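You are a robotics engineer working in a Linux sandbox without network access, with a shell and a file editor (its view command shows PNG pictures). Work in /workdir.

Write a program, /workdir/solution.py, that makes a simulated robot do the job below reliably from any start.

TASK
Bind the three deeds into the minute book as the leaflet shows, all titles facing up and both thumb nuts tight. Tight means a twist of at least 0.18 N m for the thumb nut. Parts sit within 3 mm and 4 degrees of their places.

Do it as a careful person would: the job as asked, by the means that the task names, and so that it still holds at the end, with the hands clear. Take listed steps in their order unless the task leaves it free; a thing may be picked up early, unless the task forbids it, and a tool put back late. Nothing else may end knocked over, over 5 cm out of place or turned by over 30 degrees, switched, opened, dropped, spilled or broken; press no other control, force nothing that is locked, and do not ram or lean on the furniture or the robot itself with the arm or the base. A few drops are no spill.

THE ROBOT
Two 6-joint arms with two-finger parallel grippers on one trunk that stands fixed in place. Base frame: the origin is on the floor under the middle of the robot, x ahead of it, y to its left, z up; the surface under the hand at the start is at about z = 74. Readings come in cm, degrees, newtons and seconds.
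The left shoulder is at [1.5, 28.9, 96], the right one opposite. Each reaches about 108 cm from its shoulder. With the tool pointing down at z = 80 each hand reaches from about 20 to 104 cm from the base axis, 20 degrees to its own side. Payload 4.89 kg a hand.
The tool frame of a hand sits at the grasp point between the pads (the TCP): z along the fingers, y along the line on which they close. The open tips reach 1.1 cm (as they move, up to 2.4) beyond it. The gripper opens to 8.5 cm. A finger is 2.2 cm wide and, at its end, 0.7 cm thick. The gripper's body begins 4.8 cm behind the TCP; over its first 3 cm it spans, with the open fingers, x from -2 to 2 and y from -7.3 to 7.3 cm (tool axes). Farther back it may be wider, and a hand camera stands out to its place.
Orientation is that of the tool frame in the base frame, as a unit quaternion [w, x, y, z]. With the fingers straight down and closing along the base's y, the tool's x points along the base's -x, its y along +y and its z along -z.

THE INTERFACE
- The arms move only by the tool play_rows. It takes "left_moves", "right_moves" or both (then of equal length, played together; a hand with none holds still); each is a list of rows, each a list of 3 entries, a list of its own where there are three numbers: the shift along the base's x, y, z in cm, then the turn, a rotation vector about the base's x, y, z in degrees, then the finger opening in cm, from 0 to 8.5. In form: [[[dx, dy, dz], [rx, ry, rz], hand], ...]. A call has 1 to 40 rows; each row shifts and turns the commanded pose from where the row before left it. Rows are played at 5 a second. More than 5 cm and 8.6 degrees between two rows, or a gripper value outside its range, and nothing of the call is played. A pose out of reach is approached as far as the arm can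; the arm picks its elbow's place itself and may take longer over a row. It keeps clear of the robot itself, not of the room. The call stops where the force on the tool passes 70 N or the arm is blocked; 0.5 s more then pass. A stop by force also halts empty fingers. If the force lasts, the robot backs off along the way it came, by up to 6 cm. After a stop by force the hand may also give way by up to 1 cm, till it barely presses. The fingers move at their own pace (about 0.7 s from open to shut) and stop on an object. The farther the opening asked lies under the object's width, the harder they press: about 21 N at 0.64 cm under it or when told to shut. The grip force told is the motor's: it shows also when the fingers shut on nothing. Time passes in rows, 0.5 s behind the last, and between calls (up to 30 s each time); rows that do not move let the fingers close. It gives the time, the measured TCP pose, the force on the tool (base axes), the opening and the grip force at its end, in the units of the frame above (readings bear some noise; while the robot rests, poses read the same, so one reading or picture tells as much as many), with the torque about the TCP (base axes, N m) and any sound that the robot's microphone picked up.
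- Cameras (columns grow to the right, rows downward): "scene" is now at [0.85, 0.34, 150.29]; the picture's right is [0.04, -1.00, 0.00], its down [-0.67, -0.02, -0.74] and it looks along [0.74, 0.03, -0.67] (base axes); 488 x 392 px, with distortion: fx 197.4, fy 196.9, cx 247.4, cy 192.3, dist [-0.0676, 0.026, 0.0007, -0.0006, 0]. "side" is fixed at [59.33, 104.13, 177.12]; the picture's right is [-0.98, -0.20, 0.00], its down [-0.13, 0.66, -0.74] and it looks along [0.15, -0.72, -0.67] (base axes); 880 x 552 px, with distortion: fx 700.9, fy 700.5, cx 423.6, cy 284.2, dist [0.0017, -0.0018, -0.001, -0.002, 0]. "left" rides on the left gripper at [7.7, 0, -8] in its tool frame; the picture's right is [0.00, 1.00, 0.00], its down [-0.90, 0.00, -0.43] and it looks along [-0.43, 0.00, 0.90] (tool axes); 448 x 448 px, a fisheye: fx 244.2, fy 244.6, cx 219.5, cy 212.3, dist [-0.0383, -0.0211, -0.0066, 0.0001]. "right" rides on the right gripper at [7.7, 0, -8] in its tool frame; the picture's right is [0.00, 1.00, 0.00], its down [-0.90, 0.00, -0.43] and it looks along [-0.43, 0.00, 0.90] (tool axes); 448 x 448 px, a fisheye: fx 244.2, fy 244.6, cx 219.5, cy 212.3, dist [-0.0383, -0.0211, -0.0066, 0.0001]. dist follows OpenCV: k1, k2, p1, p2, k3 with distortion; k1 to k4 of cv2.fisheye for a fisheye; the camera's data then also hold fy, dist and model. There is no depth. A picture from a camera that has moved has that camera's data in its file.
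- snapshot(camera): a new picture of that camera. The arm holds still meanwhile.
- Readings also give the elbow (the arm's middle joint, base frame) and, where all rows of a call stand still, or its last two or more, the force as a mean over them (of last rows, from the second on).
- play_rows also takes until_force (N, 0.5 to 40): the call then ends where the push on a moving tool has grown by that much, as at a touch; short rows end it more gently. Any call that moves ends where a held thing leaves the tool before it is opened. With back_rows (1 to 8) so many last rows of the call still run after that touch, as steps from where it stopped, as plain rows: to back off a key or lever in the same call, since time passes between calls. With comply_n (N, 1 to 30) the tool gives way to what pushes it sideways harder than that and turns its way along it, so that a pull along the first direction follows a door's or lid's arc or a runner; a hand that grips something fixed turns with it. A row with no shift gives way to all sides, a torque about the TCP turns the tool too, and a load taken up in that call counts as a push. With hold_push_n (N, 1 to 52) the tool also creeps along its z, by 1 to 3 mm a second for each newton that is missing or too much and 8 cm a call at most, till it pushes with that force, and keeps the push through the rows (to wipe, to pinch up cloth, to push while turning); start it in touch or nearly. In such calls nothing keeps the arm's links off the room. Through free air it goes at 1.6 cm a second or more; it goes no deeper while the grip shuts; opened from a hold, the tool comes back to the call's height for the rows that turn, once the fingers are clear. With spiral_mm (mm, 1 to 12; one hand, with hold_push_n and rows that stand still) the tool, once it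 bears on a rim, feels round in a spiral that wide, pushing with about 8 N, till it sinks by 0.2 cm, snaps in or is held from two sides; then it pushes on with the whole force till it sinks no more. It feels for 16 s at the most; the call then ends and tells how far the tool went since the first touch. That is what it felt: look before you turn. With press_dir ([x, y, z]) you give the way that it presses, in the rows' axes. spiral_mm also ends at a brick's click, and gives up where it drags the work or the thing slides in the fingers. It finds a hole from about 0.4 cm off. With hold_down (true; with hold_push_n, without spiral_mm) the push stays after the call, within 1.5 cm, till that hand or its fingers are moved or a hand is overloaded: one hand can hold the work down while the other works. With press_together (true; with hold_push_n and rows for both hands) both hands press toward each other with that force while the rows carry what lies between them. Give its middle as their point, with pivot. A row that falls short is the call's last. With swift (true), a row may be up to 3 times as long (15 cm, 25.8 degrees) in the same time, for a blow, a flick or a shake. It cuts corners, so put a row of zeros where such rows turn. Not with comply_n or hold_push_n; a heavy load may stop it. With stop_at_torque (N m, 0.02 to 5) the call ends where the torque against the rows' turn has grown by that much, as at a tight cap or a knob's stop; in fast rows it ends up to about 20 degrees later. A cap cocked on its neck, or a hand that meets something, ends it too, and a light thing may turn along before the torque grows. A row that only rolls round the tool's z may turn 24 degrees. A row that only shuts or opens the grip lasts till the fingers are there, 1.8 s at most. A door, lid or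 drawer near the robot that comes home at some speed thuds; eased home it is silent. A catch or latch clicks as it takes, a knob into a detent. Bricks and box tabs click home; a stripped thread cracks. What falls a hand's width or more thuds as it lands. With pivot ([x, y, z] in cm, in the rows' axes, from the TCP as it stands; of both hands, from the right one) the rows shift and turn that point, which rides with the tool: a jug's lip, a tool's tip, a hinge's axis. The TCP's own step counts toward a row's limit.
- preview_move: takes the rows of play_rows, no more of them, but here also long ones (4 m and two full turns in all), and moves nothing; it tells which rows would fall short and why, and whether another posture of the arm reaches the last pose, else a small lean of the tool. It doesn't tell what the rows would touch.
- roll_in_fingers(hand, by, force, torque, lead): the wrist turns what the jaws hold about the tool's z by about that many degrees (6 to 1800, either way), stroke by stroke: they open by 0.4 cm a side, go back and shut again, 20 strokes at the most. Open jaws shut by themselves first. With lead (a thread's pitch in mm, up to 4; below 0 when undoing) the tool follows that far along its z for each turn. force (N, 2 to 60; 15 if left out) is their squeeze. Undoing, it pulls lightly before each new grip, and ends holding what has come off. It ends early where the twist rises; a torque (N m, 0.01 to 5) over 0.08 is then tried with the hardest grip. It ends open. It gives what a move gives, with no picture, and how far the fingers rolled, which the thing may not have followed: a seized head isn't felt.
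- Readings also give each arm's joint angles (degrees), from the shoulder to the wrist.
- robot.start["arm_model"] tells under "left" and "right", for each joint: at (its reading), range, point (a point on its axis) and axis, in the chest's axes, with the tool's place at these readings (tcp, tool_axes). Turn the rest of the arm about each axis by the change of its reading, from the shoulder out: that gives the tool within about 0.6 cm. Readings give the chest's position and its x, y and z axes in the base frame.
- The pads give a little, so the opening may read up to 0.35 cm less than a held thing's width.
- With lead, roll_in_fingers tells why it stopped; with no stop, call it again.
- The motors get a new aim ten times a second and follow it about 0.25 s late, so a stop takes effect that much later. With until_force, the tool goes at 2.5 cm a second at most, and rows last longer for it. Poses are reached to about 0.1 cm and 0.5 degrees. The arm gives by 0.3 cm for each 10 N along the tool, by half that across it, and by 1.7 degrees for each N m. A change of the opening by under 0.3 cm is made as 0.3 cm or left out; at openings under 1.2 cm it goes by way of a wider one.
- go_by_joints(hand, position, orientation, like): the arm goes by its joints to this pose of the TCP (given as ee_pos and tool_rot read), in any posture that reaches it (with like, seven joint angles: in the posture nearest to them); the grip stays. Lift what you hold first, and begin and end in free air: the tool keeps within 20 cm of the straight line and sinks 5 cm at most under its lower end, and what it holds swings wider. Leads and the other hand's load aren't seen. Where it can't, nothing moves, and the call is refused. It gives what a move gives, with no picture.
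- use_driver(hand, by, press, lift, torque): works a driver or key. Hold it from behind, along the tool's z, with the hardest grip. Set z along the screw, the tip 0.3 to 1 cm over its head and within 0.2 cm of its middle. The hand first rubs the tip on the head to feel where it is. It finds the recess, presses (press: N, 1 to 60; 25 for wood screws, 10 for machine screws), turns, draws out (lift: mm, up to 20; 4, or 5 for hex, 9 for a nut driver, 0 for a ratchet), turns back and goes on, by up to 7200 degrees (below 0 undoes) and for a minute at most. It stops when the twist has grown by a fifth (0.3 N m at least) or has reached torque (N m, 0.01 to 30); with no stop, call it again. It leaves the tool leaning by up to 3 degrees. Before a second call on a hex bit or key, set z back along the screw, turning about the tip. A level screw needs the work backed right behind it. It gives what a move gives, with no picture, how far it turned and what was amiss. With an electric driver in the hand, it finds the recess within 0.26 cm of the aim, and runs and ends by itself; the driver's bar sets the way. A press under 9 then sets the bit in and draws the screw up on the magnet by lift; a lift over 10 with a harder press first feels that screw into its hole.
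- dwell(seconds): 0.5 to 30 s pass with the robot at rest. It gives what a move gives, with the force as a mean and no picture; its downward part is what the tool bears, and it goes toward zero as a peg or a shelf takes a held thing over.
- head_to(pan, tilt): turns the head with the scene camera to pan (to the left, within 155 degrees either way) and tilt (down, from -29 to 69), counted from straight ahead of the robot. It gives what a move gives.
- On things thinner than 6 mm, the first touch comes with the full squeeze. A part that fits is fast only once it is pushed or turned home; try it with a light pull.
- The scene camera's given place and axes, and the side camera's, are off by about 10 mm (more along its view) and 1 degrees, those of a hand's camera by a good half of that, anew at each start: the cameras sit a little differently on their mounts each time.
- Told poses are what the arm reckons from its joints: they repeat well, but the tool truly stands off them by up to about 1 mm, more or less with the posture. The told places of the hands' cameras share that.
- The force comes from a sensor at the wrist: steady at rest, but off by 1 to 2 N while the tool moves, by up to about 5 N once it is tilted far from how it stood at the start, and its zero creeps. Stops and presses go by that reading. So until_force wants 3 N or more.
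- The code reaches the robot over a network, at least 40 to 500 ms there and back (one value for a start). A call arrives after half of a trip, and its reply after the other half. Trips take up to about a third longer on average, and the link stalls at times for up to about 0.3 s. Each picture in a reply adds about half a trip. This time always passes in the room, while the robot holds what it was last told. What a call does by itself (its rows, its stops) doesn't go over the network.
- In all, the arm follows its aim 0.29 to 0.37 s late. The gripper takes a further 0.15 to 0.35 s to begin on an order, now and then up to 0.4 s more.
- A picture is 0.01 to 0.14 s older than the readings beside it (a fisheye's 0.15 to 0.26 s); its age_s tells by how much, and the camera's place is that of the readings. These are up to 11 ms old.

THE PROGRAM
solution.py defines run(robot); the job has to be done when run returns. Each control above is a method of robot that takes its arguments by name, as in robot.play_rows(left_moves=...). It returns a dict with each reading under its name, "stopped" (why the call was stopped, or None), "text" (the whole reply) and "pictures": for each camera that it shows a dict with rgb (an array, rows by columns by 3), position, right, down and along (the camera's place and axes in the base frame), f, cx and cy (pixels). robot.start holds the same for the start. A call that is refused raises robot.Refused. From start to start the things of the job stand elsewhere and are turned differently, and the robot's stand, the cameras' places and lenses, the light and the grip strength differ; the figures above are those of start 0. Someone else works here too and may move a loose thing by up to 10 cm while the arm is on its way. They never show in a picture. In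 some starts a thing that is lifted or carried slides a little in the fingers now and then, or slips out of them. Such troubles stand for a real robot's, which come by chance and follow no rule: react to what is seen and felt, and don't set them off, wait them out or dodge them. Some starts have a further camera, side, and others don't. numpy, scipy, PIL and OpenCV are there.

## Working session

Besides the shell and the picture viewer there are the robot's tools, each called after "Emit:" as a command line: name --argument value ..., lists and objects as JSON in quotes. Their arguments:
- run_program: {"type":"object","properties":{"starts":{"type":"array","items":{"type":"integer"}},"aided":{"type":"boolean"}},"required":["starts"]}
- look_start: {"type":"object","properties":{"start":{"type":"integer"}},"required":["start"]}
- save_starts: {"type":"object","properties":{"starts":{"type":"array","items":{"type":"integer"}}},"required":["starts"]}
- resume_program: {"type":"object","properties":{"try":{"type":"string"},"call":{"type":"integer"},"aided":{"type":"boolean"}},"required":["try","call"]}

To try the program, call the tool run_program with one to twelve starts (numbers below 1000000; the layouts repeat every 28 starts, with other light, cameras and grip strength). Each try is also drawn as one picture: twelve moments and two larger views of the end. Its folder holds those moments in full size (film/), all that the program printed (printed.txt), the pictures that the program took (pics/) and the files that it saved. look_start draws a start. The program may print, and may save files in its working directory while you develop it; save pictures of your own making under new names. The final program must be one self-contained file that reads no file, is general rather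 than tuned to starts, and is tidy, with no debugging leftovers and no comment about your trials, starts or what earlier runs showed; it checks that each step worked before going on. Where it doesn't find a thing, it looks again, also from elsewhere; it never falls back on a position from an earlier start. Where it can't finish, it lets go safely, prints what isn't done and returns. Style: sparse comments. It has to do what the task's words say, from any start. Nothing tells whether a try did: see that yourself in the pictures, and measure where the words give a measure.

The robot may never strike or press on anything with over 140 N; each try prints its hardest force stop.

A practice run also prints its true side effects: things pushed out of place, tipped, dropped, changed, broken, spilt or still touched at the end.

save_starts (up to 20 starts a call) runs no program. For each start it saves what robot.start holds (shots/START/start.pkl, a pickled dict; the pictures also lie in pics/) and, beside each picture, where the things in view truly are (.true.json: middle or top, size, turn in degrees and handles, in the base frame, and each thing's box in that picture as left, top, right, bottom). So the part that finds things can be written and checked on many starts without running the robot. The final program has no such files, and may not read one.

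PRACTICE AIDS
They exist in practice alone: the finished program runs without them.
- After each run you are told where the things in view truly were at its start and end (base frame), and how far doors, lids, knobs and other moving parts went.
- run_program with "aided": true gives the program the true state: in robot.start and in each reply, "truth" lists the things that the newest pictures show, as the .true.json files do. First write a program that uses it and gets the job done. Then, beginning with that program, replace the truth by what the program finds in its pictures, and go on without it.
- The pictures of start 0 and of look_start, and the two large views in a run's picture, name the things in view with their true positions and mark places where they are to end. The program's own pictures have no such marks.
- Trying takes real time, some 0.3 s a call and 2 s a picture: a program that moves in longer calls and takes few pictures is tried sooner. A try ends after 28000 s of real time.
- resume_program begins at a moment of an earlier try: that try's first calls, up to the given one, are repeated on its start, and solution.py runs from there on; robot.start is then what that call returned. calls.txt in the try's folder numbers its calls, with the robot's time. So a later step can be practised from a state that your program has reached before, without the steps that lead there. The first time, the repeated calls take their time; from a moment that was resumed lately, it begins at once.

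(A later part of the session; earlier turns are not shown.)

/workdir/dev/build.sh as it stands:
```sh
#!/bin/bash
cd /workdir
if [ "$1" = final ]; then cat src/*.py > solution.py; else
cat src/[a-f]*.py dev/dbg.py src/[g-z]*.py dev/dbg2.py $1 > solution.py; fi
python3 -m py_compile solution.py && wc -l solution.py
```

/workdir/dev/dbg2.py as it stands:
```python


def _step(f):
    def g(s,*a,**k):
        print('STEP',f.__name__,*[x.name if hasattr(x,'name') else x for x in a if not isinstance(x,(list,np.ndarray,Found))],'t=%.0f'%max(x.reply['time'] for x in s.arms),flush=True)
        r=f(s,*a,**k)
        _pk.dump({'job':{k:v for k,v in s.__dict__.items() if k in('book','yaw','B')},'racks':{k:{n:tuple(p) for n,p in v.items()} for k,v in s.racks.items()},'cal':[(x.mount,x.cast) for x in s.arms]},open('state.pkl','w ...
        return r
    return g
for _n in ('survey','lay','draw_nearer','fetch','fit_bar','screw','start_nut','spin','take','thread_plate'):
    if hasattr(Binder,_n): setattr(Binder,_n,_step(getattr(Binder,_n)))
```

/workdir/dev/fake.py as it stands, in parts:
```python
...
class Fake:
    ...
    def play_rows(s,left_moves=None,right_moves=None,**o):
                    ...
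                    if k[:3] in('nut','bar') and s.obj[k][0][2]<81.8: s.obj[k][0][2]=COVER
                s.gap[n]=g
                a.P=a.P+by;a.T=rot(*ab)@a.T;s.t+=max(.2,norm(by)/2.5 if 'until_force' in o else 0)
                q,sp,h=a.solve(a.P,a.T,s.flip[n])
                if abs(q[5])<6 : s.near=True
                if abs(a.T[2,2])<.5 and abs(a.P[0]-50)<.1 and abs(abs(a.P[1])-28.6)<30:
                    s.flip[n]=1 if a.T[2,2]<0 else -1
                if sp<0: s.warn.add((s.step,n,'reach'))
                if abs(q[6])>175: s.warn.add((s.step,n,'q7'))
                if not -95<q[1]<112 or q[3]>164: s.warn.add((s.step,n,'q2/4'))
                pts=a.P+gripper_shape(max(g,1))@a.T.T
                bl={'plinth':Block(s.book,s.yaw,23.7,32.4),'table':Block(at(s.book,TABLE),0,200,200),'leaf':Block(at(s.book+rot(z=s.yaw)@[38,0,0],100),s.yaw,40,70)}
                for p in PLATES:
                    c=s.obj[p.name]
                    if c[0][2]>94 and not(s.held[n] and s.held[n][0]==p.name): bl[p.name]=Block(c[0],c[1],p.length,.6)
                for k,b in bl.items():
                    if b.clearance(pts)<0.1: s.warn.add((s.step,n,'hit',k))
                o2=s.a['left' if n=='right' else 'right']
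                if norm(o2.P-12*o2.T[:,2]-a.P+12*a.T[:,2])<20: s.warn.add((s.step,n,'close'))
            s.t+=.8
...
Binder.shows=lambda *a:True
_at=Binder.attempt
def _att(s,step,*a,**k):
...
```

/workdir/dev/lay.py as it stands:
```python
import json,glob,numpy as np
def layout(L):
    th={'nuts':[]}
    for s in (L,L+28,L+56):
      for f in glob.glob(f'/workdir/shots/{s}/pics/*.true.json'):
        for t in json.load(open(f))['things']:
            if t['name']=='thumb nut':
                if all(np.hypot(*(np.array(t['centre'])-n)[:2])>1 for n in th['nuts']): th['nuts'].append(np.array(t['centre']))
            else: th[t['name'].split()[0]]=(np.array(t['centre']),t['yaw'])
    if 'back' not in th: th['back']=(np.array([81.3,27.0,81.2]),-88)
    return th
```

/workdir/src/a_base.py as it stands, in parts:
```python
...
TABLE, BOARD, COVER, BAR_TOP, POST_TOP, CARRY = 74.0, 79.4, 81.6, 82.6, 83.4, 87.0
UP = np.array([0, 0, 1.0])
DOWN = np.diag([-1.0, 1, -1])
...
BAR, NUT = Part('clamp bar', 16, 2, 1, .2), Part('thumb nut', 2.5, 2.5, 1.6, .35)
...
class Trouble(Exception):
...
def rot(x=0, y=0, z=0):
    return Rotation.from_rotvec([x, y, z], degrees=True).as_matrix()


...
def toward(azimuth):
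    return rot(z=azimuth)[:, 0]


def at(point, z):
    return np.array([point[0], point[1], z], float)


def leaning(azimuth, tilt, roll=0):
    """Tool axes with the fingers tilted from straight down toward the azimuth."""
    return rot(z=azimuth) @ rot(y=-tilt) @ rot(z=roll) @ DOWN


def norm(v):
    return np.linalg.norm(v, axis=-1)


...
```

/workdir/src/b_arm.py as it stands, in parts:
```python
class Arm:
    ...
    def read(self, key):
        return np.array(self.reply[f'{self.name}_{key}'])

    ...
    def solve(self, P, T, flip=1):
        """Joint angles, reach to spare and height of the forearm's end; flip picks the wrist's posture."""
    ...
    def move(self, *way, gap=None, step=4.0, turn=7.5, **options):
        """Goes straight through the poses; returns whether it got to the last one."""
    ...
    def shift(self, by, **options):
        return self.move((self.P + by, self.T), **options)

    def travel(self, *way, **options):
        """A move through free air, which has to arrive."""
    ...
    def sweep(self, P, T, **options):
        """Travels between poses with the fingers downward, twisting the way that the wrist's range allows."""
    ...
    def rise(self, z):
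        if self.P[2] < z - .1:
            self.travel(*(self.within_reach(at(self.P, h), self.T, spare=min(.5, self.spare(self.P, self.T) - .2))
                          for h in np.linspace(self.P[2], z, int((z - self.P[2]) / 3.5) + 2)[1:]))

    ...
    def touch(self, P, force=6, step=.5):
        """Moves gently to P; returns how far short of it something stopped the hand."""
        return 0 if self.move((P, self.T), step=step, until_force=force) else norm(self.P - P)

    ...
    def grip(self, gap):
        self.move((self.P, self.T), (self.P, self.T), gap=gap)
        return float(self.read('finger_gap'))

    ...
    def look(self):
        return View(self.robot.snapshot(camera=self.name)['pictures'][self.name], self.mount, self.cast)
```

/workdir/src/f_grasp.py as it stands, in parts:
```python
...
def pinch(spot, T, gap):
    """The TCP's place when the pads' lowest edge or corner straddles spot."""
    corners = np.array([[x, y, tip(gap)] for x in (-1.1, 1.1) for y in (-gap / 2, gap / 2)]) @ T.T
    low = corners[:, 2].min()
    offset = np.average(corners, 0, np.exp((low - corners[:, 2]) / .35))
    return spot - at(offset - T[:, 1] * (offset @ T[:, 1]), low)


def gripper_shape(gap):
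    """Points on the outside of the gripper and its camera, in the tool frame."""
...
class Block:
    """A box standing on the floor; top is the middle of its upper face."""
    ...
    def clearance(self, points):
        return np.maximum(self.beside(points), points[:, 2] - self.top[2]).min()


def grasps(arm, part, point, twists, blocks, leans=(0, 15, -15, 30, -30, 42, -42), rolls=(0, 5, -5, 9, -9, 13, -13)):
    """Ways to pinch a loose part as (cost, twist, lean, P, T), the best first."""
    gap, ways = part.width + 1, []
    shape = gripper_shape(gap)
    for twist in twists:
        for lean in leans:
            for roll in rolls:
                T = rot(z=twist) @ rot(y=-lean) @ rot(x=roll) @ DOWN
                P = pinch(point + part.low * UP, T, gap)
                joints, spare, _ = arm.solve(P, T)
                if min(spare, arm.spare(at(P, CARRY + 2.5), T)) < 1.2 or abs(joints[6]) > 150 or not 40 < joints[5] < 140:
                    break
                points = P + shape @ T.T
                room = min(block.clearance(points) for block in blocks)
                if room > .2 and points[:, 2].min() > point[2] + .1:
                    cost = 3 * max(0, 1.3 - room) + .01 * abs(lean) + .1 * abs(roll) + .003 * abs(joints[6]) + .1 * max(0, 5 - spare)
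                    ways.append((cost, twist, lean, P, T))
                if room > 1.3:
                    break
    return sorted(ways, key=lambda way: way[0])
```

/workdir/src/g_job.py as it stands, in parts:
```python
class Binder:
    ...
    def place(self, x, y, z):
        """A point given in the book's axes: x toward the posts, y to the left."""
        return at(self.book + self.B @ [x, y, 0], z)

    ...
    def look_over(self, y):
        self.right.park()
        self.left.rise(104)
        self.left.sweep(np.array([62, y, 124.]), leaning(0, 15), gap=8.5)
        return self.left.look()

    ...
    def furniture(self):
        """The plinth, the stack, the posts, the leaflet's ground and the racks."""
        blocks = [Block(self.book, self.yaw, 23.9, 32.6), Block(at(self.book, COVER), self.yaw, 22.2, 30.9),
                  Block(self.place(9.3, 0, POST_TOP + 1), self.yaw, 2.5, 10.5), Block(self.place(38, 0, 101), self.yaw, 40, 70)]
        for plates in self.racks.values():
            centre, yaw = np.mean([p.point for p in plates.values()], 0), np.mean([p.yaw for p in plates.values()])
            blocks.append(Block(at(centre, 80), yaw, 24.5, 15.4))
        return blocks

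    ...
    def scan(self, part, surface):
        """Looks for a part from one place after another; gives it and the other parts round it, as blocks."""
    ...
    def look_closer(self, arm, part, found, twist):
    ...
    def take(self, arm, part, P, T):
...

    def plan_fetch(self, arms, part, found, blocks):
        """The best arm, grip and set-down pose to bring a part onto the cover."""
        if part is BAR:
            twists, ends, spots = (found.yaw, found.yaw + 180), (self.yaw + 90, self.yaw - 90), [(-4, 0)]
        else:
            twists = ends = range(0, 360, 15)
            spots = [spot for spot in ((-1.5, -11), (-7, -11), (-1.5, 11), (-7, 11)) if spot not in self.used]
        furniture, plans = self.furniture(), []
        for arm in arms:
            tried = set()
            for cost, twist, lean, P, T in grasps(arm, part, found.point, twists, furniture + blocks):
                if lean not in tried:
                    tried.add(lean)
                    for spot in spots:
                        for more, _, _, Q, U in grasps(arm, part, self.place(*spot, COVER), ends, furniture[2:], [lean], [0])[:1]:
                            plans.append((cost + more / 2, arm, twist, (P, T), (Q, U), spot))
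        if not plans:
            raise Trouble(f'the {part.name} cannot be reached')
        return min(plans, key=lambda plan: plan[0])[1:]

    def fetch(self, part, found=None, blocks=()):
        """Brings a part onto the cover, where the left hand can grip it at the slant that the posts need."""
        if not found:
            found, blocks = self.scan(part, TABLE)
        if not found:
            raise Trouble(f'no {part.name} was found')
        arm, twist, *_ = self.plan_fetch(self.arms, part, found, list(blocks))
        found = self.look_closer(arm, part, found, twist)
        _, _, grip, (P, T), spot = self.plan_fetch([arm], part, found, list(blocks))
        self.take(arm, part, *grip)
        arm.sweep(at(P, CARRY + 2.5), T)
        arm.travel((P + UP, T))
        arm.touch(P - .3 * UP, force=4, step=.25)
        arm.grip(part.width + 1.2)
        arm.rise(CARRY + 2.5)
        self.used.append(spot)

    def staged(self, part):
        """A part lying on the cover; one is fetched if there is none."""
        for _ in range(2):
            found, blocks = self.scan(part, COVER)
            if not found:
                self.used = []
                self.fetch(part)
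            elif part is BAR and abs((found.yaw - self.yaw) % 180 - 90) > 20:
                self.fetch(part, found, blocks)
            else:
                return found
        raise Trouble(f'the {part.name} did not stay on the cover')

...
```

View /workdir/start0/pics/000_side.png

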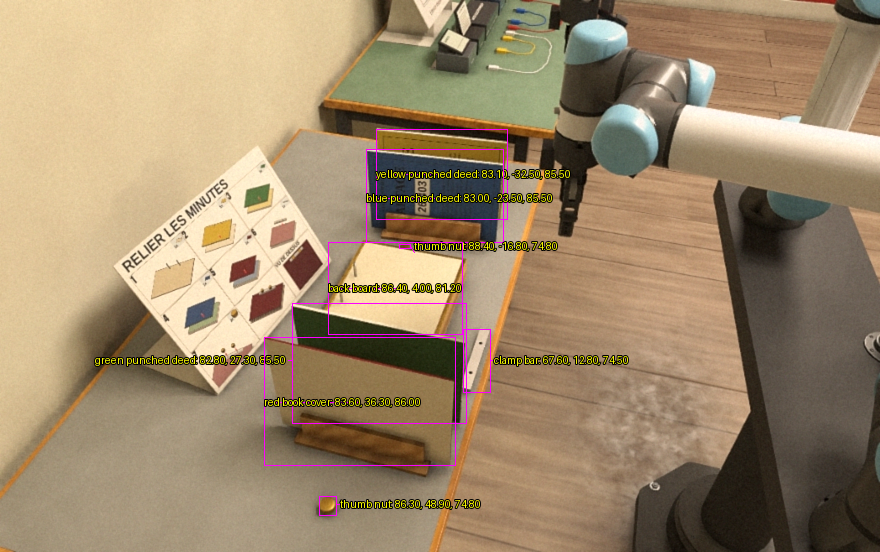

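```bash
cd /workdir && cat dev/e10.py dev/e11.py dev/t14.py dev/t15.py; ls runs
```

```text
def tip(gap): return np.interp(gap,[0,2,3,4,6,8.5],[2.4,2.33,2.27,2.17,1.85,1.1])
def pinch(spot,T,gap):
    c=np.array([[x,y,tip(gap)] for x in(-1.1,1.1) for y in(-gap/2,gap/2)])@T.T
    low=c[np.argsort(c[:,2])]
    w=np.exp(-(c[:,2]-low[0,2])/.35);P=spot-(c*w[:,None]).sum(0)/w.sum()
    y=T[:,1];P=P-y*((P-spot)@y)
    return P+[0,0,spot[2]-(P[2]+low[0,2])]
def run(robot):
    VERB[0]=1
    L,R=Arm(robot,'left'),Arm(robot,'right')
    L.mount=np.array([-0.11,-0.05,0.94,-0.31,0.18,-0.21]);R.mount=np.array([-0.3,0.21,0.25,-0.04,0.14,-0.6])
    book,B=np.array([79.5,28.6,BOARD]),rot(z=.8);top=81.6
    for n,c,az,spot in ((0,[73.7,48.6],0,[2,8,0]),(1,[58.2,20.3],0,[2,-8,0])):
        T=leaning(az,0);P=pinch(at(c,74.6),T,2.5)
        L.travel((at(P,95),T),gap=4);L.look('nut');L.travel((P+[0,0,8],T));L.look('nut');L.move((P,T),step=2);L.grip(0)
        Q=pinch(at(book+B@spot,top+.65),T,2.5)
        L.travel((at(P,92),T),(at(Q,92),T),(Q+[0,0,1],T));L.move((Q,T),step=.5);L.grip(4);L.travel((at(Q,95),T))
    T=rot(z=4)@rot(y=-7)@rot(z=90)@DOWN;P=pinch(np.array([63.9,30.1,74.2]),T,2)
    L.travel((at(P,95),T),gap=2.9);L.look('bar');L.travel((P+[-1,0,10],T));L.look('bar');L.move((P,T),step=2,until_force=6);L.grip(0)
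    L.move((P+[-.6,0,3],T));L.grip(0);print(L.reply['left_mean force'])
    T=B@rot(z=90)@DOWN;Q=pinch(at(book+B@[-4,0,0],top+.5),T,2)
    L.travel((P+[-2,0,14],T),(at(Q,92),T),(Q+[0,0,1],T));L.look('held');L.move((Q-[0,0,.6],T),step=.25,until_force=4);L.grip(3.5);L.travel((at(Q,93),T));L.look('staged')
    tell(robot,'clamp')
    T=B@leaning(-90,45,180);t=TRUTH['clamp bar']['centre'];Q=pinch(at(t,top+.15),T,2)
    L.travel((Q+[0,0,7],T));L.look('lean');L.move((Q,T),step=1);L.look('lean');L.grip(0);L.look('lean')
    post=book+B@[9.3,0,0];Q2=pinch(at(post,POST_TOP+.55),T,2)
    L.travel((Q+[0,0,4],T),(Q2+[-2.5,0,1],T),(Q2+[-2.5,0,0],T));L.look('hover');L.travel((Q2,T));L.look('hover');tell(robot,'clamp')
def tip(gap): return np.interp(gap,[0,2,3,4,6,8.5],[2.4,2.33,2.27,2.17,1.85,1.1])
def pinch(spot,T,gap):
    c=np.array([[x,y,tip(gap)] for x in(-1.1,1.1) for y in(-gap/2,gap/2)])@T.T
    low=c[np.argsort(c[:,2])]
    w=np.exp(-(c[:,2]-low[0,2])/.35);P=spot-(c*w[:,None]).sum(0)/w.sum()
    y=T[:,1];P=P-y*((P-spot)@y)
    return P+[0,0,spot[2]-(P[2]+low[0,2])]
def run(robot):
    VERB[0]=0
    L,R=Arm(robot,'left'),Arm(robot,'right')
    L.travel(park(L));R.travel(park(R))
    pose=np.array([79.2,28.9,BOARD,0])
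    for arm in (L,R):
        az=arm.bearing(pose[:3]);views=[]
        for tilt,roll,d in((10,0,36),(25,-80*arm.side,36),(25,80*arm.side,36),(35,150*-arm.side,30)):
            p=aimed(arm,pose[:3],leaning(az,tilt,roll),d)
            if abs(roll)>100: arm.travel(((arm.P+p[0])/2,leaning(az,tilt,0)))
            arm.travel(p);views.append(arm.look('cal'))
        pose1,arm.mount,q=fit_board(views,pose,arm is R);print(pose1,arm.mount,q)
        if arm is L: pose=pose1
        arm.travel(((arm.P+park(arm)[0])/2,leaning(az,20,-70*arm.side)),park(arm))
    book,B=pose[:3],rot(z=pose[3]);book[2]=BOARD;top=81.6
    for a in ((R,L,[75.4,-2.9],-5,96,.6,21,-8),(L,R,[81.1,58.4],-3,96,.6,21,0),(R,L,[76.2,6.1],-5,96,.6,21,-8),(L,R,[81.5,67.4],-3,97,.4,22,0)):
        for k in range(3):
            try: lay(*a,book,B);break
            except Trouble as e: print('RETRY',e)
    VERB[0]=1
    for n,c,az,spot in ((0,[73.7,48.6],0,[2,8,0]),(1,[58.2,20.3],0,[2,-8,0])):
        T=leaning(az,0);P=pinch(at(c,74.6),T,2.5)
        L.travel((at(P,95),T),gap=4);L.look('nut');L.travel((P+[0,0,8],T));L.look('nut');L.move((P,T),step=2);L.grip(0)
        Q=pinch(at(book+B@spot,top+.65),T,2.5)
        L.travel((at(P,92),T),(at(Q,92),T),(Q+[0,0,1],T));L.move((Q,T),step=.5);L.grip(4);L.travel((at(Q,95),T))
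    T=rot(z=4)@rot(y=-7)@rot(z=90)@DOWN;P=pinch(np.array([63.9,30.1,74.2]),T,2)
    L.travel((at(P,95),T),gap=2.9);L.look('bar');L.travel((P+[-1,0,10],T));L.look('bar');L.move((P,T),step=2,until_force=6);L.grip(0)
    L.move((P+[-.6,0,3],T));L.grip(0);print(L.reply['left_mean force'])
    T=B@rot(z=90)@DOWN;Q=pinch(at(book+B@[-4,0,0],top+.5),T,2)
    L.travel((P+[-2,0,14],T),(at(Q,92),T),(Q+[0,0,1],T));L.look('held');L.move((Q-[0,0,.6],T),step=.25,until_force=4);L.grip(3.5);L.travel((at(Q,93),T));L.look('staged')
    tell(robot,'clamp')
    T=B@leaning(-90,45,180);t=TRUTH['clamp bar']['centre'];Q=pinch(at(t,top+.15),T,2)
    L.travel((Q+[0,0,7],T));L.look('lean');L.move((Q,T),step=1);L.look('lean');L.grip(0);L.look('lean')
    post=book+B@[9.3,0,0];Q2=pinch(at(post,POST_TOP+.55),T,2)
    L.travel((Q+[0,0,4],T),(Q2+[-2.5,0,1],T),(Q2+[-2.5,0,0],T));L.look('hover');L.travel((Q2,T));L.look('hover');tell(robot,'clamp')
import sys;sys.path.insert(0,'/workdir/dev')
exec(open('/workdir/src/a_base.py').read());exec(open('/workdir/src/b_arm.py').read());exec(open('/workdir/dev/lib4.py').read())
from lay import layout
import pickle,json,glob
class Rb: start=pickle.load(open('/workdir/shots/0/start.pkl','rb'))
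print([j['range'] for j in Rb.start['arm_model']['left']['joints']] if 'joints' in Rb.start['arm_model']['left'] else Rb.start['arm_model']['left'])
L_,R_=Arm(Rb,'left'),Arm(Rb,'right')
for L in (0,2,5,8,11,12,16,22,25):
    th=layout(L);c,yaw=th['back'];B=rot(z=yaw+90)
    for p in POSTS[:1]:
        p=at(c+B@p,82.85);out='%2d bearing %.0f'%(L,L_.bearing(p))
        for tilt in (35,20):
            out+=' | '+' '.join('%.1f'%L_.spare(pinch(p,leaning(a,tilt),2.5),leaning(a,tilt)) for a in range(-80,61,20))
        print(out, L_.solve(pinch(p,leaning(-10,35),2.5),leaning(-10,35))[0].round())
import sys;sys.path.insert(0,'/workdir/dev')
exec(open('/workdir/src/a_base.py').read());exec(open('/workdir/src/b_arm.py').read());exec(open('/workdir/dev/lib4.py').read())
from lay import layout
import pickle,json,glob
class Rb: start=pickle.load(open('/workdir/shots/0/start.pkl','rb'))
L_,arm=Arm(Rb,'left'),Arm(Rb,'right')
for L in (5,8,18,10):
    th=layout(L);c,yaw=th['back'];B=rot(z=yaw+90);book=at(c,BOARD);post=book+B@[9.3,0,4]
    c,yaw=th['blue'];yaw=(yaw+90)%180-90;top=96
    for pitch,depth in((4,1),(0,1),(8,1),(4,0.3)):
      out='%d pitch %d depth %.1f'%(L,pitch,depth)
      for s in (-6,-3,0,2,4,6):
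        best=None
        for al in range(-30,41,1):
            Td=leaning(yaw,al);G=at(c,top)+Td[:,2]*depth-s*rot(z=yaw)[:,0]
            Tp=B@rot(y=pitch)@rot(z=-arm.side*al)@rot(y=-90)@rot(z=-90*arm.side)@DOWN
            H=Td.T@(at(c,76.2)-G);P=post+[0,0,1.2]-Tp@H
            s1=arm.spare(G,Td);s2=min(arm.spare(P,Tp,-1),arm.spare(P-[0,0,2],Tp,-1))
            sc=min(s1+.6,s2)
            if best is None or sc>best[0]: best=(sc,al,s1,s2)
        out+=' | s %d al %3d %4.1f %4.1f'%(s,*best[1:])
      print(out)
    print(arm.solve(P,Tp,-1),arm.solve(P,Tp,1))
003_start0
004_start2
006_start2
007_start2
008_start2
009_start2
010_start2
011_start2
012_start2
013_start2
014_start2
015_start2
016_start30
017_start30
018_start30
019_start30
020_start30
021_start0
021_start10
021_start27
021_start7
022_start0
022_start10
022_start16
022_start17
022_start19
022_start24
022_start25
022_start27
022_start3
022_start5
022_start7
022_start8
```

```bash
cd /workdir && cat > dev/e17.py <<'EOF'
def run(robot):
    job=Binder(robot);L=job.left
    job.look_over(20)
    t=TRUTH['clamp bar'];c=np.array(t['centre']);az=t['yaw']%180-90
    T=leaning(az,25);P=pinch(at(c,75)+.3*toward(az),T,0)
    L.sweep(P+10*UP,T,gap=0);L.travel((P+2*UP,T));L.look()
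    print(L.touch(P-.4*UP,force=4,step=.25));L.look()
    L.shift(-.1*UP)
    L.shift(-1.5*toward(az),step=.3);L.look()
    L.shift(-1.5*toward(az),step=.3);L.look()
    L.rise(90);L.look()
EOF
dev/build.sh dev/e17.py
```

```text
1017 solution.py
```

Emit:
run_program --starts '[19,27,2]' --aided true

```text
start 19: the program ran to its end; ended at 24 s after 15 calls; force stops 0; side effects: none; picture: runs/023_start19/film.png
truly, at the start (base frame, cm): yellow punched deed middle [84.5, -11.0, 85.5], turned 15.0 degrees; green punched deed middle [79.9, 55.9, 85.5], turned -165.0 degrees; blue punched deed middle [82.1, -2.3, 85.5], turned 15.0 degrees; red book cover middle [77.6, 64.6, 86.0], turned -165.0 degrees; clamp bar middle [66.4, 33.4, 74.5], turned 90.0 degrees; thumb nut middle [61.4, 37.3, 74.8], turned -175.0 degrees; thumb nut middle [64.5, 13.3, 74.8], turned 42.0 degrees
truly, at the end (base frame, cm): yellow punched deed middle [84.5, -11.0, 85.5], turned 15.0 degrees; green punched deed middle [79.9, 55.9, 85.5], turned -165.0 degrees; blue punched deed middle [82.1, -2.3, 85.5], turned 15.0 degrees; red book cover middle [77.6, 64.6, 86.0], turned -165.0 degrees; clamp bar middle [63.6, 33.4, 74.5], turned 92.0 degrees; thumb nut middle [61.3, 37.3, 74.8], turned -174.0 degrees; thumb nut middle [64.5, 13.3, 74.8], turned 42.0 degrees; back board middle [83.1, 26.4, 81.2], turned -88.0 degrees; deed holder middle [78.8, 60.2, 77.0], turned -75.0 degrees
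266394694584706
LOOK v002 left | yellow punched deed [84.5, -11.0, 85.5] y15.0 t90.0 z[75.0, 96.0]; green punched deed [79.9, 55.9, 85.5] y-165.0 t90.0 z[75.0, 96.0]; blue punched deed [82.1, -2.3, 85.5] y15.0 t90.0 z[75.0, 96.0]; red book cover [77.6, 64.6, 86.0] y-165.0 t90.0 z[75.0, 97.0]; clamp bar [66.4, 33.4, 74.5] y90.0 t0.0 z[74.0, 75.0]; thumb nut [61.4, 37.3, 74.8] y-175.0 t0.0 z[74.0, 75.6]; thumb nut [64.5, 13.3, 74.8] y42.0 t0.0 z[74.0, 75.6]; back board [83.1, 26.4, 81.2] y-88.0 t0.0 z[79.0, 83.4];
  t=17 l [66.51 33.38 77.64] dP [0.  0.  0.1] dR [-0.  -0.1 -0. ] F [-0.2, -1.4, 3.6] M [0.18, 0.0, 0.1] g 0.0 18.8
  t=19 l [64.98 33.42 77.63] dP [-0.03  0.04  0.09] dR [ 0.1 -0.1  0. ] F [0.0, -0.1, 4.1] M [0.13, 0.05, 0.05] g 0.0 19.1
LOOK v003 left | yellow punched deed [84.5, -11.0, 85.5] y15.0 t90.0 z[75.0, 96.0]; green punched deed [79.9, 55.9, 85.5] y-165.0 t90.0 z[75.0, 96.0]; blue punched deed [82.1, -2.3, 85.5] y15.0 t90.0 z[75.0, 96.0]; red book cover [77.6, 64.6, 86.0] y-165.0 t90.0 z[75.0, 97.0]; clamp bar [64.9, 33.4, 74.5] y90.0 t0.0 z[74.0, 75.0]; thumb nut [61.4, 37.3, 74.8] y-175.0 t0.0 z[74.0, 75.6]; thumb nut [64.5, 13.3, 74.8] y42.0 t0.0 z[74.0, 75.6]; back board [83.1, 26.4, 81.2] y-88.0 t0.0 z[79.0, 83.4];
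  t=21 l [63.6  33.41 77.62] dP [0.09 0.03 0.08] dR [-0.  -0.1 -0. ] F [1.7, -2.0, 4.5] M [0.11, 0.05, 0.06] g 0.0 19.3
LOOK v004 left | yellow punched deed [84.5, -11.0, 85.5] y15.0 t90.0 z[75.0, 96.0]; green punched deed [79.9, 55.9, 85.5] y-165.0 t90.0 z[75.0, 96.0]; blue punched deed [82.1, -2.3, 85.5] y15.0 t90.0 z[75.0, 96.0]; red book cover [77.6, 64.6, 86.0] y-165.0 t90.0 z[75.0, 97.0]; clamp bar [63.6, 33.4, 74.5] y92.0 t0.0 z[74.0, 75.0]; thumb nut [61.3, 37.3, 74.8] y-175.0 t0.0 z[74.0, 75.6]; thumb nut [64.5, 13.3, 74.8] y42.0 t0.0 z[74.0, 75.6]; back board [83.1, 26.4, 81.2] y-88.0 t0.0 z[79.0, 83.4];
  t=23 l [63.49 33.41 89.98] dP [-0.02  0.03 -0.02] dR [0. 0. 0.] F [0.1, -1.0, 0.5] M [0.13, 0.02, 0.06] g 0.0 23.1
LOOK v005 left | yellow punched deed [84.5, -11.0, 85.5] y15.0 t90.0 z[75.0, 96.0]; green punched deed [79.9, 55.9, 85.5] y-165.0 t90.0 z[75.0, 96.0]; blue punched deed [82.1, -2.3, 85.5] y15.0 t90.0 z[75.0, 96.0]; red book cover [77.6, 64.6, 86.0] y-165.0 t90.0 z[75.0, 97.0]; clamp bar [63.6, 33.4, 74.5] y92.0 t0.0 z[74.0, 75.0]; thumb nut [61.3, 37.3, 74.8] y-174.0 t0.0 z[74.0, 75.6]; thumb nut [64.5, 13.3, 74.8] y42.0 t0.0 z[74.0, 75.6]; back board [83.1, 26.4, 81.2] y-88.0 t0.0 z[79.0, 83.4];

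start 27: the program ran to its end; ended at 20 s after 15 calls; force stops 0; side effects: none; picture: runs/023_start27/film.png
truly, at the start (base frame, cm): yellow punched deed middle [93.6, -24.4, 85.5], turned 13.0 degrees; green punched deed middle [83.3, 37.3, 85.5], turned -168.0 degrees; blue punched deed middle [91.5, -15.6, 85.5], turned 13.0 degrees; red book cover middle [81.3, 46.0, 86.0], turned -168.0 degrees; clamp bar middle [71.6, 12.5, 74.5], turned -89.0 degrees; thumb nut middle [67.3, 12.1, 74.8], turned -91.0 degrees; thumb nut middle [67.3, 3.2, 74.8], turned -59.0 degrees; back board middle [86.7, 14.2, 81.2], turned -89.0 degrees; deed holder middle [82.3, 41.6, 77.0], turned -78.0 degrees
truly, at the end (base frame, cm): yellow punched deed middle [93.6, -24.4, 85.5], turned 13.0 degrees; green punched deed middle [83.3, 37.3, 85.5], turned -168.0 degrees; blue punched deed middle [91.5, -15.6, 85.5], turned 13.0 degrees; red book cover middle [81.3, 46.0, 86.0], turned -168.0 degrees; clamp bar middle [68.7, 12.5, 74.5], turned -90.0 degrees; thumb nut middle [66.5, 12.1, 74.8], turned -93.0 degrees; thumb nut middle [67.3, 3.2, 74.8], turned -59.0 degrees; back board middle [86.7, 14.2, 81.2], turned -89.0 degrees; deed holder middle [82.3, 41.6, 77.0], turned -78.0 degrees; deed holder middle [92.5, -20.0, 77.0], turned -77.0 degrees
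2302494
LOOK v002 left | yellow punched deed [93.6, -24.4, 85.5] y13.0 t90.0 z[75.0, 96.0]; green punched deed [83.3, 37.3, 85.5] y-168.0 t90.0 z[75.0, 96.0]; blue punched deed [91.5, -15.6, 85.5] y13.0 t90.0 z[75.0, 96.0]; red book cover [81.3, 46.0, 86.0] y-168.0 t90.0 z[75.0, 97.0]; clamp bar [71.6, 12.5, 74.5] y-89.0 t0.0 z[74.0, 75.0]; thumb nut [67.3, 12.1, 74.8] y-91.0 t0.0 z[74.0, 75.6]; thumb nut [67.3, 3.2, 74.8] y-59.0 t0.0 z[74.0, 75.6]; back board [86.7, 14.2, 81.2] y-89.0 t0.0 z[79.0, 83.4];
  t=13 l [71.73 12.49 77.59] dP [0.  0.  0.1] dR [-0.  -0.   0.1] F [0.4, 0.4, 3.2] M [-0.02, 0.08, 0.02] g 0.0 28.8
  t=15 l [70.31 12.45 77.55] dP [ 0.08 -0.01  0.06] dR [-0.  -0.   0.1] F [1.5, 0.2, 3.1] M [-0.11, 0.03, -0.01] g 0.0 29.3
LOOK v003 left | yellow punched deed [93.6, -24.4, 85.5] y13.0 t90.0 z[75.0, 96.0]; green punched deed [83.3, 37.3, 85.5] y-168.0 t90.0 z[75.0, 96.0]; blue punched deed [91.5, -15.6, 85.5] y13.0 t90.0 z[75.0, 96.0]; red book cover [81.3, 46.0, 86.0] y-168.0 t90.0 z[75.0, 97.0]; clamp bar [70.2, 12.5, 74.5] y-89.0 t0.0 z[74.0, 75.0]; thumb nut [67.3, 12.1, 74.8] y-91.0 t0.0 z[74.0, 75.6]; thumb nut [67.3, 3.2, 74.8] y-59.0 t0.0 z[74.0, 75.6]; back board [86.7, 14.2, 81.2] y-89.0 t0.0 z[79.0, 83.4];
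  t=17 l [68.76 12.43 77.58] dP [ 0.03 -0.    0.09] dR [-0.  -0.1  0.1] F [1.9, 0.1, 3.4] M [-0.02, 0.08, 0.01] g 0.0 28.6
LOOK v004 left | yellow punched deed [93.6, -24.4, 85.5] y13.0 t90.0 z[75.0, 96.0]; green punched deed [83.3, 37.3, 85.5] y-168.0 t90.0 z[75.0, 96.0]; blue punched deed [91.5, -15.6, 85.5] y13.0 t90.0 z[75.0, 96.0]; red book cover [81.3, 46.0, 86.0] y-168.0 t90.0 z[75.0, 97.0]; clamp bar [68.7, 12.5, 74.5] y-90.0 t0.0 z[74.0, 75.0]; thumb nut [66.5, 12.1, 74.8] y-93.0 t0.0 z[74.0, 75.6]; thumb nut [67.3, 3.2, 74.8] y-59.0 t0.0 z[74.0, 75.6]; back board [86.7, 14.2, 81.2] y-89.0 t0.0 z[79.0, 83.4];
  t=19 l [68.72 12.41 89.99] dP [-0.01 -0.02 -0.01] dR [0. 0. 0.] F [0.3, 0.0, 0.2] M [-0.01, 0.04, 0.0] g 0.0 31.1
LOOK v005 left | yellow punched deed [93.6, -24.4, 85.5] y13.0 t90.0 z[75.0, 96.0]; green punched deed [83.3, 37.3, 85.5] y-168.0 t90.0 z[75.0, 96.0]; blue punched deed [91.5, -15.6, 85.5] y13.0 t90.0 z[75.0, 96.0]; red book cover [81.3, 46.0, 86.0] y-168.0 t90.0 z[75.0, 97.0]; clamp bar [68.7, 12.5, 74.5] y-90.0 t0.0 z[74.0, 75.0]; thumb nut [66.5, 12.1, 74.8] y-93.0 t0.0 z[74.0, 75.6]; thumb nut [67.3, 3.2, 74.8] y-59.0 t0.0 z[74.0, 75.6]; back board [86.7, 14.2, 81.2] y-89.0 t0.0 z[79.0, 83.4];

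start 2: the program ran to its end; ended at 19 s after 15 calls; force stops 0; side effects: none; picture: runs/023_start2/film.png
truly, at the start (base frame, cm): yellow punched deed middle [75.4, -2.9, 85.5], turned -5.0 degrees; green punched deed middle [81.1, 58.4, 85.5], turned 177.0 degrees; blue punched deed middle [76.2, 6.1, 85.5], turned -5.0 degrees; red book cover middle [81.5, 67.4, 86.0], turned 177.0 degrees; clamp bar middle [63.9, 30.1, 74.5], turned -86.0 degrees; thumb nut middle [73.7, 48.6, 74.8], turned -57.0 degrees; thumb nut middle [58.2, 20.3, 74.8], turned -66.0 degrees; deed holder middle [75.8, 1.6, 77.0], turned -95.0 degrees; back board middle [79.5, 28.6, 81.2], turned -89.0 degrees
truly, at the end (base frame, cm): yellow punched deed middle [75.4, -2.9, 85.5], turned -5.0 degrees; green punched deed middle [81.1, 58.4, 85.5], turned 177.0 degrees; blue punched deed middle [76.2, 6.1, 85.5], turned -5.0 degrees; red book cover middle [81.5, 67.4, 86.0], turned 177.0 degrees; clamp bar middle [60.9, 29.9, 74.5], turned -86.0 degrees; thumb nut middle [73.7, 48.6, 74.8], turned -57.0 degrees; thumb nut middle [58.2, 20.3, 74.8], turned -66.0 degrees; back board middle [79.5, 28.6, 81.2], turned -89.0 degrees; deed holder middle [75.8, 1.6, 77.0], turned -95.0 degrees; deed holder middle [81.3, 62.9, 77.0], turned -93.0 degrees
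ool got
0.38063375896033824
LOOK v002 left | yellow punched deed [75.4, -2.9, 85.5] y-5.0 t90.0 z[75.0, 96.0]; green punched deed [81.1, 58.4, 85.5] y177.0 t90.0 z[75.0, 96.0]; blue punched deed [76.2, 6.1, 85.5] y-5.0 t90.0 z[75.0, 96.0]; red book cover [81.5, 67.4, 86.0] y177.0 t90.0 z[75.0, 97.0]; clamp bar [63.9, 30.1, 74.5] y-86.0 t0.0 z[74.0, 75.0]; thumb nut [73.7, 48.6, 74.8] y-57.0 t0.0 z[74.0, 75.6]; thumb nut [58.2, 20.3, 74.8] y-66.0 t0.0 z[74.0, 75.6]; back board [79.5, 28.6, 81.2] y-89.0 t0.0 z[79.0, 83.4];
  t=13 l [64.06 30.08 77.61] dP [ 0.   -0.01  0.09] dR [0. 0. 0.] F [-0.1, 0.1, 3.6] M [0.01, 0.06, 0.02] g 0.0 30.3
  t=15 l [62.59 29.99 77.62] dP [ 0.03 -0.    0.1 ] dR [-0.  -0.2  0.1] F [1.2, 0.5, 3.9] M [0.02, 0.08, 0.01] g 0.0 29.6
LOOK v003 left | yellow punched deed [75.4, -2.9, 85.5] y-5.0 t90.0 z[75.0, 96.0]; green punched deed [81.1, 58.4, 85.5] y177.0 t90.0 z[75.0, 96.0]; blue punched deed [76.2, 6.1, 85.5] y-5.0 t90.0 z[75.0, 96.0]; red book cover [81.5, 67.4, 86.0] y177.0 t90.0 z[75.0, 97.0]; clamp bar [62.5, 30.0, 74.5] y-86.0 t0.0 z[74.0, 75.0]; thumb nut [73.7, 48.6, 74.8] y-57.0 t0.0 z[74.0, 75.6]; thumb nut [58.2, 20.3, 74.8] y-66.0 t0.0 z[74.0, 75.6]; back board [79.5, 28.6, 81.2] y-89.0 t0.0 z[79.0, 83.4];
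  t=17 l [61.06 29.94 77.63] dP [-0.    0.05  0.11] dR [-0.  -0.2  0.1] F [1.0, 0.1, 2.9] M [0.0, 0.02, 0.0] g 0.0 29.7
LOOK v004 left | yellow punched deed [75.4, -2.9, 85.5] y-5.0 t90.0 z[75.0, 96.0]; green punched deed [81.1, 58.4, 85.5] y177.0 t90.0 z[75.0, 96.0]; blue punched deed [76.2, 6.1, 85.5] y-5.0 t90.0 z[75.0, 96.0]; red book cover [81.5, 67.4, 86.0] y177.0 t90.0 z[75.0, 97.0]; clamp bar [60.9, 29.9, 74.5] y-86.0 t0.0 z[74.0, 75.0]; thumb nut [73.7, 48.6, 74.8] y-57.0 t0.0 z[74.0, 75.6]; thumb nut [58.2, 20.3, 74.8] y-66.0 t0.0 z[74.0, 75.6]; back board [79.5, 28.6, 81.2] y-89.0 t0.0 z[79.0, 83.4];
  t=19 l [61.01 29.95 89.96] dP [-0.05  0.06 -0.04] dR [0. 0. 0.] F [-0.1, -0.3, 0.0] M [0.02, 0.04, 0.0] g 0.0 23.4
LOOK v005 left | yellow punched deed [75.4, -2.9, 85.5] y-5.0 t90.0 z[75.0, 96.0]; green punched deed [81.1, 58.4, 85.5] y177.0 t90.0 z[75.0, 96.0]; blue punched deed [76.2, 6.1, 85.5] y-5.0 t90.0 z[75.0, 96.0]; red book cover [81.5, 67.4, 86.0] y177.0 t90.0 z[75.0, 97.0]; clamp bar [60.9, 29.9, 74.5] y-86.0 t0.0 z[74.0, 75.0]; thumb nut [73.7, 48.6, 74.8] y-57.0 t0.0 z[74.0, 75.6]; thumb nut [58.2, 20.3, 74.8] y-66.0 t0.0 z[74.0, 75.6]; back board [79.5, 28.6, 81.2] y-89.0 t0.0 z[79.0, 83.4];
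```

```bash
cd /workdir && sed -i 's/\[81.3,27.0,81.2\]/[83.1,26.4,81.2]/' dev/lay.py && python3 - <<'EOF'
import re
s=open('src/f_grasp.py').read()
i=s.index('def grasps(')
s=s[:i]+'''def grasps(arm, spot, gap, twists, blocks, leans=(0, 15, -15, 30, -30, 42, -42), rolls=(0, 5, -5, 9, -9)):
    """Ways to bring the fingertips down on spot, as (cost, twist, lean, P, T), the best first."""
    shape, ways = gripper_shape(gap), []
    for twist in twists:
        for lean in leans:
            for roll in rolls:
                T = rot(z=twist) @ rot(y=-lean) @ rot(x=roll) @ DOWN
                P = pinch(spot, T, gap)
                joints, spare, _ = arm.solve(P, T)
                if min(spare, arm.spare(at(P, CARRY + 2.5), T)) < 1.2 or abs(joints[6]) > 150 or not 40 < joints[5] < 140:
                    break
                points = P + shape @ T.T
                room = min(block.clearance(points) for block in blocks)
                if room > .4 and points[:, 2].min() > spot[2] - .15:
                    cost = 3 * max(0, 1.3 - room) + .01 * abs(lean) + .1 * abs(roll) + .003 * abs(joints[6]) + .1 * max(0, 5 - spare)
                    ways.append((cost, twist, lean, P, T))
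                if room > 1.3:
                    break
    return sorted(ways, key=lambda way: way[0])


'''
open('src/f_grasp.py','w').write(s)
s=open('src/g_job.py').read()
i,j=s.index('    def plan_fetch('),s.index('    def staged(')
s=s[:i]+'''    def plan_fetch(self, arms, part, found, blocks):
        """How far a part has to be dragged clear, then the best arm, grip and set-down to bring it onto the cover."""
        if part is BAR:
            twists, ends, spots = (found.yaw, found.yaw + 180), (self.yaw + 90, self.yaw - 90), [(-4, 0)]
        else:
            twists = ends = range(0, 360, 15)
            spots = [spot for spot in ((-1.5, -11), (-7, -11), (-1.5, 11), (-7, 11)) if spot not in self.used]
        furniture, gap, plans = self.furniture(), part.width + 1, []
        for by in (0, .5, 1, 1.5, 2, 3, 4, 6, 9, 12, 16, 20):
            for arm in arms:
                tried = set()
                for cost, twist, lean, P, T in grasps(arm, found.point + self.B @ [-by, 0, part.low], gap, twists, furniture + blocks):
                    for spot in spots if lean not in tried else ():
                        for more, _, _, Q, U in grasps(arm, self.place(*spot, COVER + part.low), gap, ends, furniture[2:], [lean], [0])[:1]:
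                            plans.append((cost + more / 2, by, arm, twist, (P, T), (Q, U), spot))
                    tried.add(lean)
            if plans:
                return min(plans, key=lambda plan: plan[0])[1:]
        raise Trouble(f'the {part.name} cannot be reached')

    def drag(self, arm, part, found, by):
        """Draws a part toward the robot under the shut fingertips."""
        top, way = found.point + part.height * UP, -by * self.B[:, 0]
        poses = grasps(arm, top, 0, self.yaw + np.array([0, 90, -90]), self.furniture(), rolls=[0])
        if not poses:
            raise Trouble(f'the {part.name} cannot be dragged clear')
        P, T = poses[0][3:]
        arm.sweep(at(P, CARRY + 2.5), T, gap=.1)
        arm.travel((at(P, CARRY), T))
        if 0 < arm.touch(P - .5 * UP, force=4) < .9:
            arm.move((arm.P - .1 * UP, T), (arm.P - .1 * UP + way, T), step=.4)
        arm.rise(CARRY + 2.5)
        return found._replace(point=found.point + way)

    def fetch(self, part, found=None, blocks=()):
        """Brings a part onto the cover, where the left hand can grip it at the slant that the posts need."""
        if not found:
            found, blocks = self.scan(part, TABLE)
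        if not found:
            raise Trouble(f'no {part.name} was found')
        _, arm, twist, *_ = self.plan_fetch(self.arms, part, found, list(blocks))
        for _ in range(4):
            found = self.look_closer(arm, part, found, twist)
            by, _, twist, grip, (P, T), spot = self.plan_fetch([arm], part, found, list(blocks))
            if not by:
                break
            found = self.drag(arm, part, found, by + .5)
        else:
            raise Trouble(f'the {part.name} did not come clear')
        self.take(arm, part, *grip)
        arm.sweep(at(P, CARRY + 2.5), T)
        arm.travel((P + UP, T))
        arm.touch(P - .3 * UP, force=4, step=.25)
        arm.grip(part.width + 1.2)
        arm.rise(CARRY + 2.5)
        self.used.append(spot)

'''+s[j:]
s=s.replace("Block(self.book, self.yaw, 23.9, 32.6)","Block(self.book - .3 * UP, self.yaw, 23.9, 32.6)")
open('src/g_job.py','w').write(s)
s=open('dev/fake.py').read()
s=s.replace("if abs(q[6])>175:","if abs(q[6])>175 and abs(q[5])>25:")
s=s.replace("_at=Binder.attempt","""_dr=Binder.drag
def _drag(s,arm,part,found,by):
    r=_dr(s,arm,part,found,by);print('drag',part.name,arm.name,by)
    for o in F.obj.values():
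        if norm(o[0]-found.point)<.1: o[0]=r.point
    return r
Binder.drag=_drag
_at=Binder.attempt""")
s=s.replace("Block(s.book,s.yaw,23.7,32.4)","Block(s.book-.3*UP,s.yaw,23.7,32.4)")
open('dev/fake.py','w').write(s)
EOF
python3 dev/fake.py
```

```text
== layout 0 2 nutsTraceback (most recent call last):
  File "/workdir/dev/fake.py", line 88, in <module>
    F=Fake(L);print('== layout',L,len(F.th['nuts']),'nuts');run(F);print('t %.0f calls %d pics %d'%(F.t,F.calls,F.pics),sorted(F.warn),flush=True)
                                                            ~~~^^^
  File "<string>", line 975, in run
  File "/workdir/dev/fake.py", line 82, in _att
    F.step=step.__name__+(' '+a[0].name if a and hasattr(a[0],'name') else '');t=time.process_time();t0=F.t;r=_at(s,step,*a,**k)
                                                                                                              ~~~^^^^^^^^^^^^^^^
  File "<string>", line 958, in attempt
  File "<string>", line 935, in screw
  File "<string>", line 893, in start_nut
  File "<string>", line 790, in take
  File "<string>", line 232, in grip
  File "<string>", line 137, in move
  File "/workdir/dev/fake.py", line 54, in play_rows
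    if s.held[n] and s.held[n][0][:3]=='nut' and s.step=='screw' and len(rows)<3 and rows[-1][0][2]>.2 and rows[-1][0][2]<.29: P[2]-=.3
                                                                     ~~~^^^^^^
TypeError: object of type 'NoneType' has no len()
```

```bash
cd /workdir && sed -i "s/and len(rows)<3 and rows\[-1\]\[0\]\[2\]>.2 and rows\[-1\]\[0\]\[2\]<.29/and len(left_moves)<3 and .2<left_moves[-1][0][2]<.29/" dev/fake.py && python3 dev/fake.py
```

```text
== layout 0 2 nuts
stroke True 0.0
stroke True 0.0
stroke True 0.0
stroke True 0.0
stroke True 0.0
stroke True 0.0
The deeds are bound and both nuts are tight.
t 624 calls 255 pics 41 []
== layout 1 2 nuts
the thumb nut cannot be dragged clear; trying again
the thumb nut cannot be dragged clear; trying again
the thumb nut cannot be dragged clear; trying again
the thumb nut cannot be dragged clear; giving up
Stopped: the thumb nut cannot be dragged clear. Not done: bring the second nut, bring the clamp bar, fit the clamp bar, tighten the right nut, tighten the left nut
t 398 calls 148 pics 40 []
== layout 2 2 nuts
drag clamp bar left 1.0
stroke True 0.0
stroke True 0.0
stroke True 0.0
stroke True 0.0
stroke True 0.0
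stroke True 0.0
The deeds are bound and both nuts are tight.
t 635 calls 256 pics 41 [('fetch clamp bar', 'left', 'hit', 'table')]
== layout 3 2 nuts
stroke True 0.0
stroke True 0.0
stroke True 0.0
stroke True 0.0
stroke True 0.0
stroke True 0.0
The deeds are bound and both nuts are tight.
t 619 calls 254 pics 41 []
== layout 4 2 nuts
stroke True 0.0
stroke True 0.0
stroke True 0.0
stroke True 0.0
stroke True 0.0
stroke True 0.0
The deeds are bound and both nuts are tight.
t 629 calls 258 pics 41 [('fetch clamp bar', 'right', 'hit', 'table')]
== layout 5 2 nuts
stroke True 0.0
stroke True 0.0
stroke True 0.0
stroke True 0.0
stroke True 0.0
stroke True 0.0
The deeds are bound and both nuts are tight.
t 636 calls 261 pics 41 []
== layout 6 2 nuts
stroke True 0.0
stroke True 0.0
stroke True 0.0
stroke True 0.0
stroke True 0.0
stroke True 0.0
The deeds are bound and both nuts are tight.
t 621 calls 255 pics 41 []
== layout 7 2 nuts
stroke True 0.0
stroke True 0.0
stroke True 0.0
stroke True 0.0
stroke True 0.0
stroke True 0.0
The deeds are bound and both nuts are tight.
t 634 calls 257 pics 41 []
== layout 8 2 nuts
stroke True 0.0
stroke True 0.0
stroke True 0.0
stroke True 0.0
stroke True 0.0
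stroke True 0.0
The deeds are bound and both nuts are tight.
t 631 calls 261 pics 41 []
== layout 9 2 nuts
drag clamp bar left 1.0
stroke True 0.0
stroke True 0.0
stroke True 0.0
stroke True 0.0
stroke True 0.0
stroke True 0.0
The deeds are bound and both nuts are tight.
t 648 calls 262 pics 43 [('fetch clamp bar', 'left', 'hit', 'table')]
== layout 10 2 nuts
stroke True 0.0
stroke True 0.0
stroke True 0.0
stroke True 0.0
stroke True 0.0
stroke True 0.0
The deeds are bound and both nuts are tight.
t 622 calls 255 pics 41 [('fetch clamp bar', 'left', 'hit', 'table')]
== layout 11 2 nuts
stroke True 0.0
stroke True 0.0
stroke True 0.0
stroke True 0.0
stroke True 0.0
stroke True 0.0
The deeds are bound and both nuts are tight.
t 626 calls 256 pics 41 [('fetch clamp bar', 'left', 'hit', 'table')]
== layout 12 2 nuts
stroke True 0.0
stroke True 0.0
stroke True 0.0
stroke True 0.0
stroke True 0.0
stroke True 0.0
The deeds are bound and both nuts are tight.
t 621 calls 254 pics 40 [('fetch clamp bar', 'right', 'hit', 'table')]
== layout 13 2 nuts
drag clamp bar left 1.0
stroke True 0.0
stroke True 0.0
stroke True 0.0
stroke True 0.0
stroke True 0.0
stroke True 0.0
The deeds are bound and both nuts are tight.
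t 636 calls 259 pics 42 [('fetch clamp bar', 'left', 'hit', 'table')]
== layout 14 2 nuts
stroke True 0.0
stroke True 0.0
stroke True 0.0
stroke True 0.0
stroke True 0.0
stroke True 0.0
The deeds are bound and both nuts are tight.
t 620 calls 255 pics 41 []
== layout 15 2 nuts
drag clamp bar left 1.5
stroke True 0.0
stroke True 0.0
stroke True 0.0
stroke True 0.0
stroke True 0.0
stroke True 0.0
The deeds are bound and both nuts are tight.
t 646 calls 263 pics 43 [('fetch clamp bar', 'left', 'hit', 'table')]
== layout 16 2 nuts
stroke True 0.0
stroke True 0.0
stroke True 0.0
stroke True 0.0
stroke True 0.0
stroke True 0.0
The deeds are bound and both nuts are tight.
t 622 calls 255 pics 41 [('fetch clamp bar', 'left', 'hit', 'table')]
== layout 17 2 nuts
drag clamp bar left 3.5
stroke True 0.0
stroke True 0.0
stroke True 0.0
stroke True 0.0
stroke True 0.0
stroke True 0.0
The deeds are bound and both nuts are tight.
t 631 calls 259 pics 41 []
== layout 18 2 nuts
stroke True 0.0
stroke True 0.0
stroke True 0.0
stroke True 0.0
stroke True 0.0
stroke True 0.0
The deeds are bound and both nuts are tight.
t 638 calls 261 pics 41 [('fetch clamp bar', 'left', 'hit', 'table')]
== layout 19 2 nuts
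stroke True 0.0
stroke True 0.0
stroke True 0.0
stroke True 0.0
stroke True 0.0
stroke True 0.0
The deeds are bound and both nuts are tight.
t 626 calls 254 pics 41 [('fetch clamp bar', 'left', 'hit', 'table')]
== layout 20 2 nuts
stroke True 0.0
stroke True 0.0
stroke True 0.0
stroke True 0.0
stroke True 0.0
stroke True 0.0
The deeds are bound and both nuts are tight.
t 626 calls 255 pics 41 [('fetch clamp bar', 'left', 'hit', 'table')]
== layout 21 2 nuts
stroke True 0.0
stroke True 0.0
stroke True 0.0
stroke True 0.0
stroke True 0.0
stroke True 0.0
The deeds are bound and both nuts are tight.
t 628 calls 257 pics 41 []
== layout 22 2 nuts
drag clamp bar left 1.5
stroke True 0.0
stroke True 0.0
stroke True 0.0
stroke True 0.0
stroke True 0.0
stroke True 0.0
The deeds are bound and both nuts are tight.
t 626 calls 257 pics 41 [('fetch clamp bar', 'left', 'hit', 'table')]
== layout 23 2 nuts
stroke True 0.0
stroke True 0.0
stroke True 0.0
stroke True 0.0
stroke True 0.0
stroke True 0.0
The deeds are bound and both nuts are tight.
t 635 calls 258 pics 42 []
== layout 24 2 nuts
stroke True 0.0
stroke True 0.0
stroke True 0.0
stroke True 0.0
stroke True 0.0
stroke True 0.0
The deeds are bound and both nuts are tight.
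t 622 calls 256 pics 41 [('fetch clamp bar', 'left', 'hit', 'table')]
== layout 25 2 nuts
stroke True 0.0
stroke True 0.0
stroke True 0.0
stroke True 0.0
stroke True 0.0
stroke True 0.0
The deeds are bound and both nuts are tight.
t 624 calls 255 pics 41 []
== layout 26 2 nuts
stroke True 0.0
stroke True 0.0
stroke True 0.0
stroke True 0.0
stroke True 0.0
stroke True 0.0
The deeds are bound and both nuts are tight.
t 622 calls 254 pics 40 [('fetch clamp bar', 'right', 'hit', 'table')]
== layout 27 2 nuts
drag clamp bar left 1.5
stroke True 0.0
stroke True 0.0
stroke True 0.0
stroke True 0.0
stroke True 0.0
stroke True 0.0
The deeds are bound and both nuts are tight.
t 635 calls 259 pics 41 [('fetch clamp bar', 'left', 'hit', 'table')]
```

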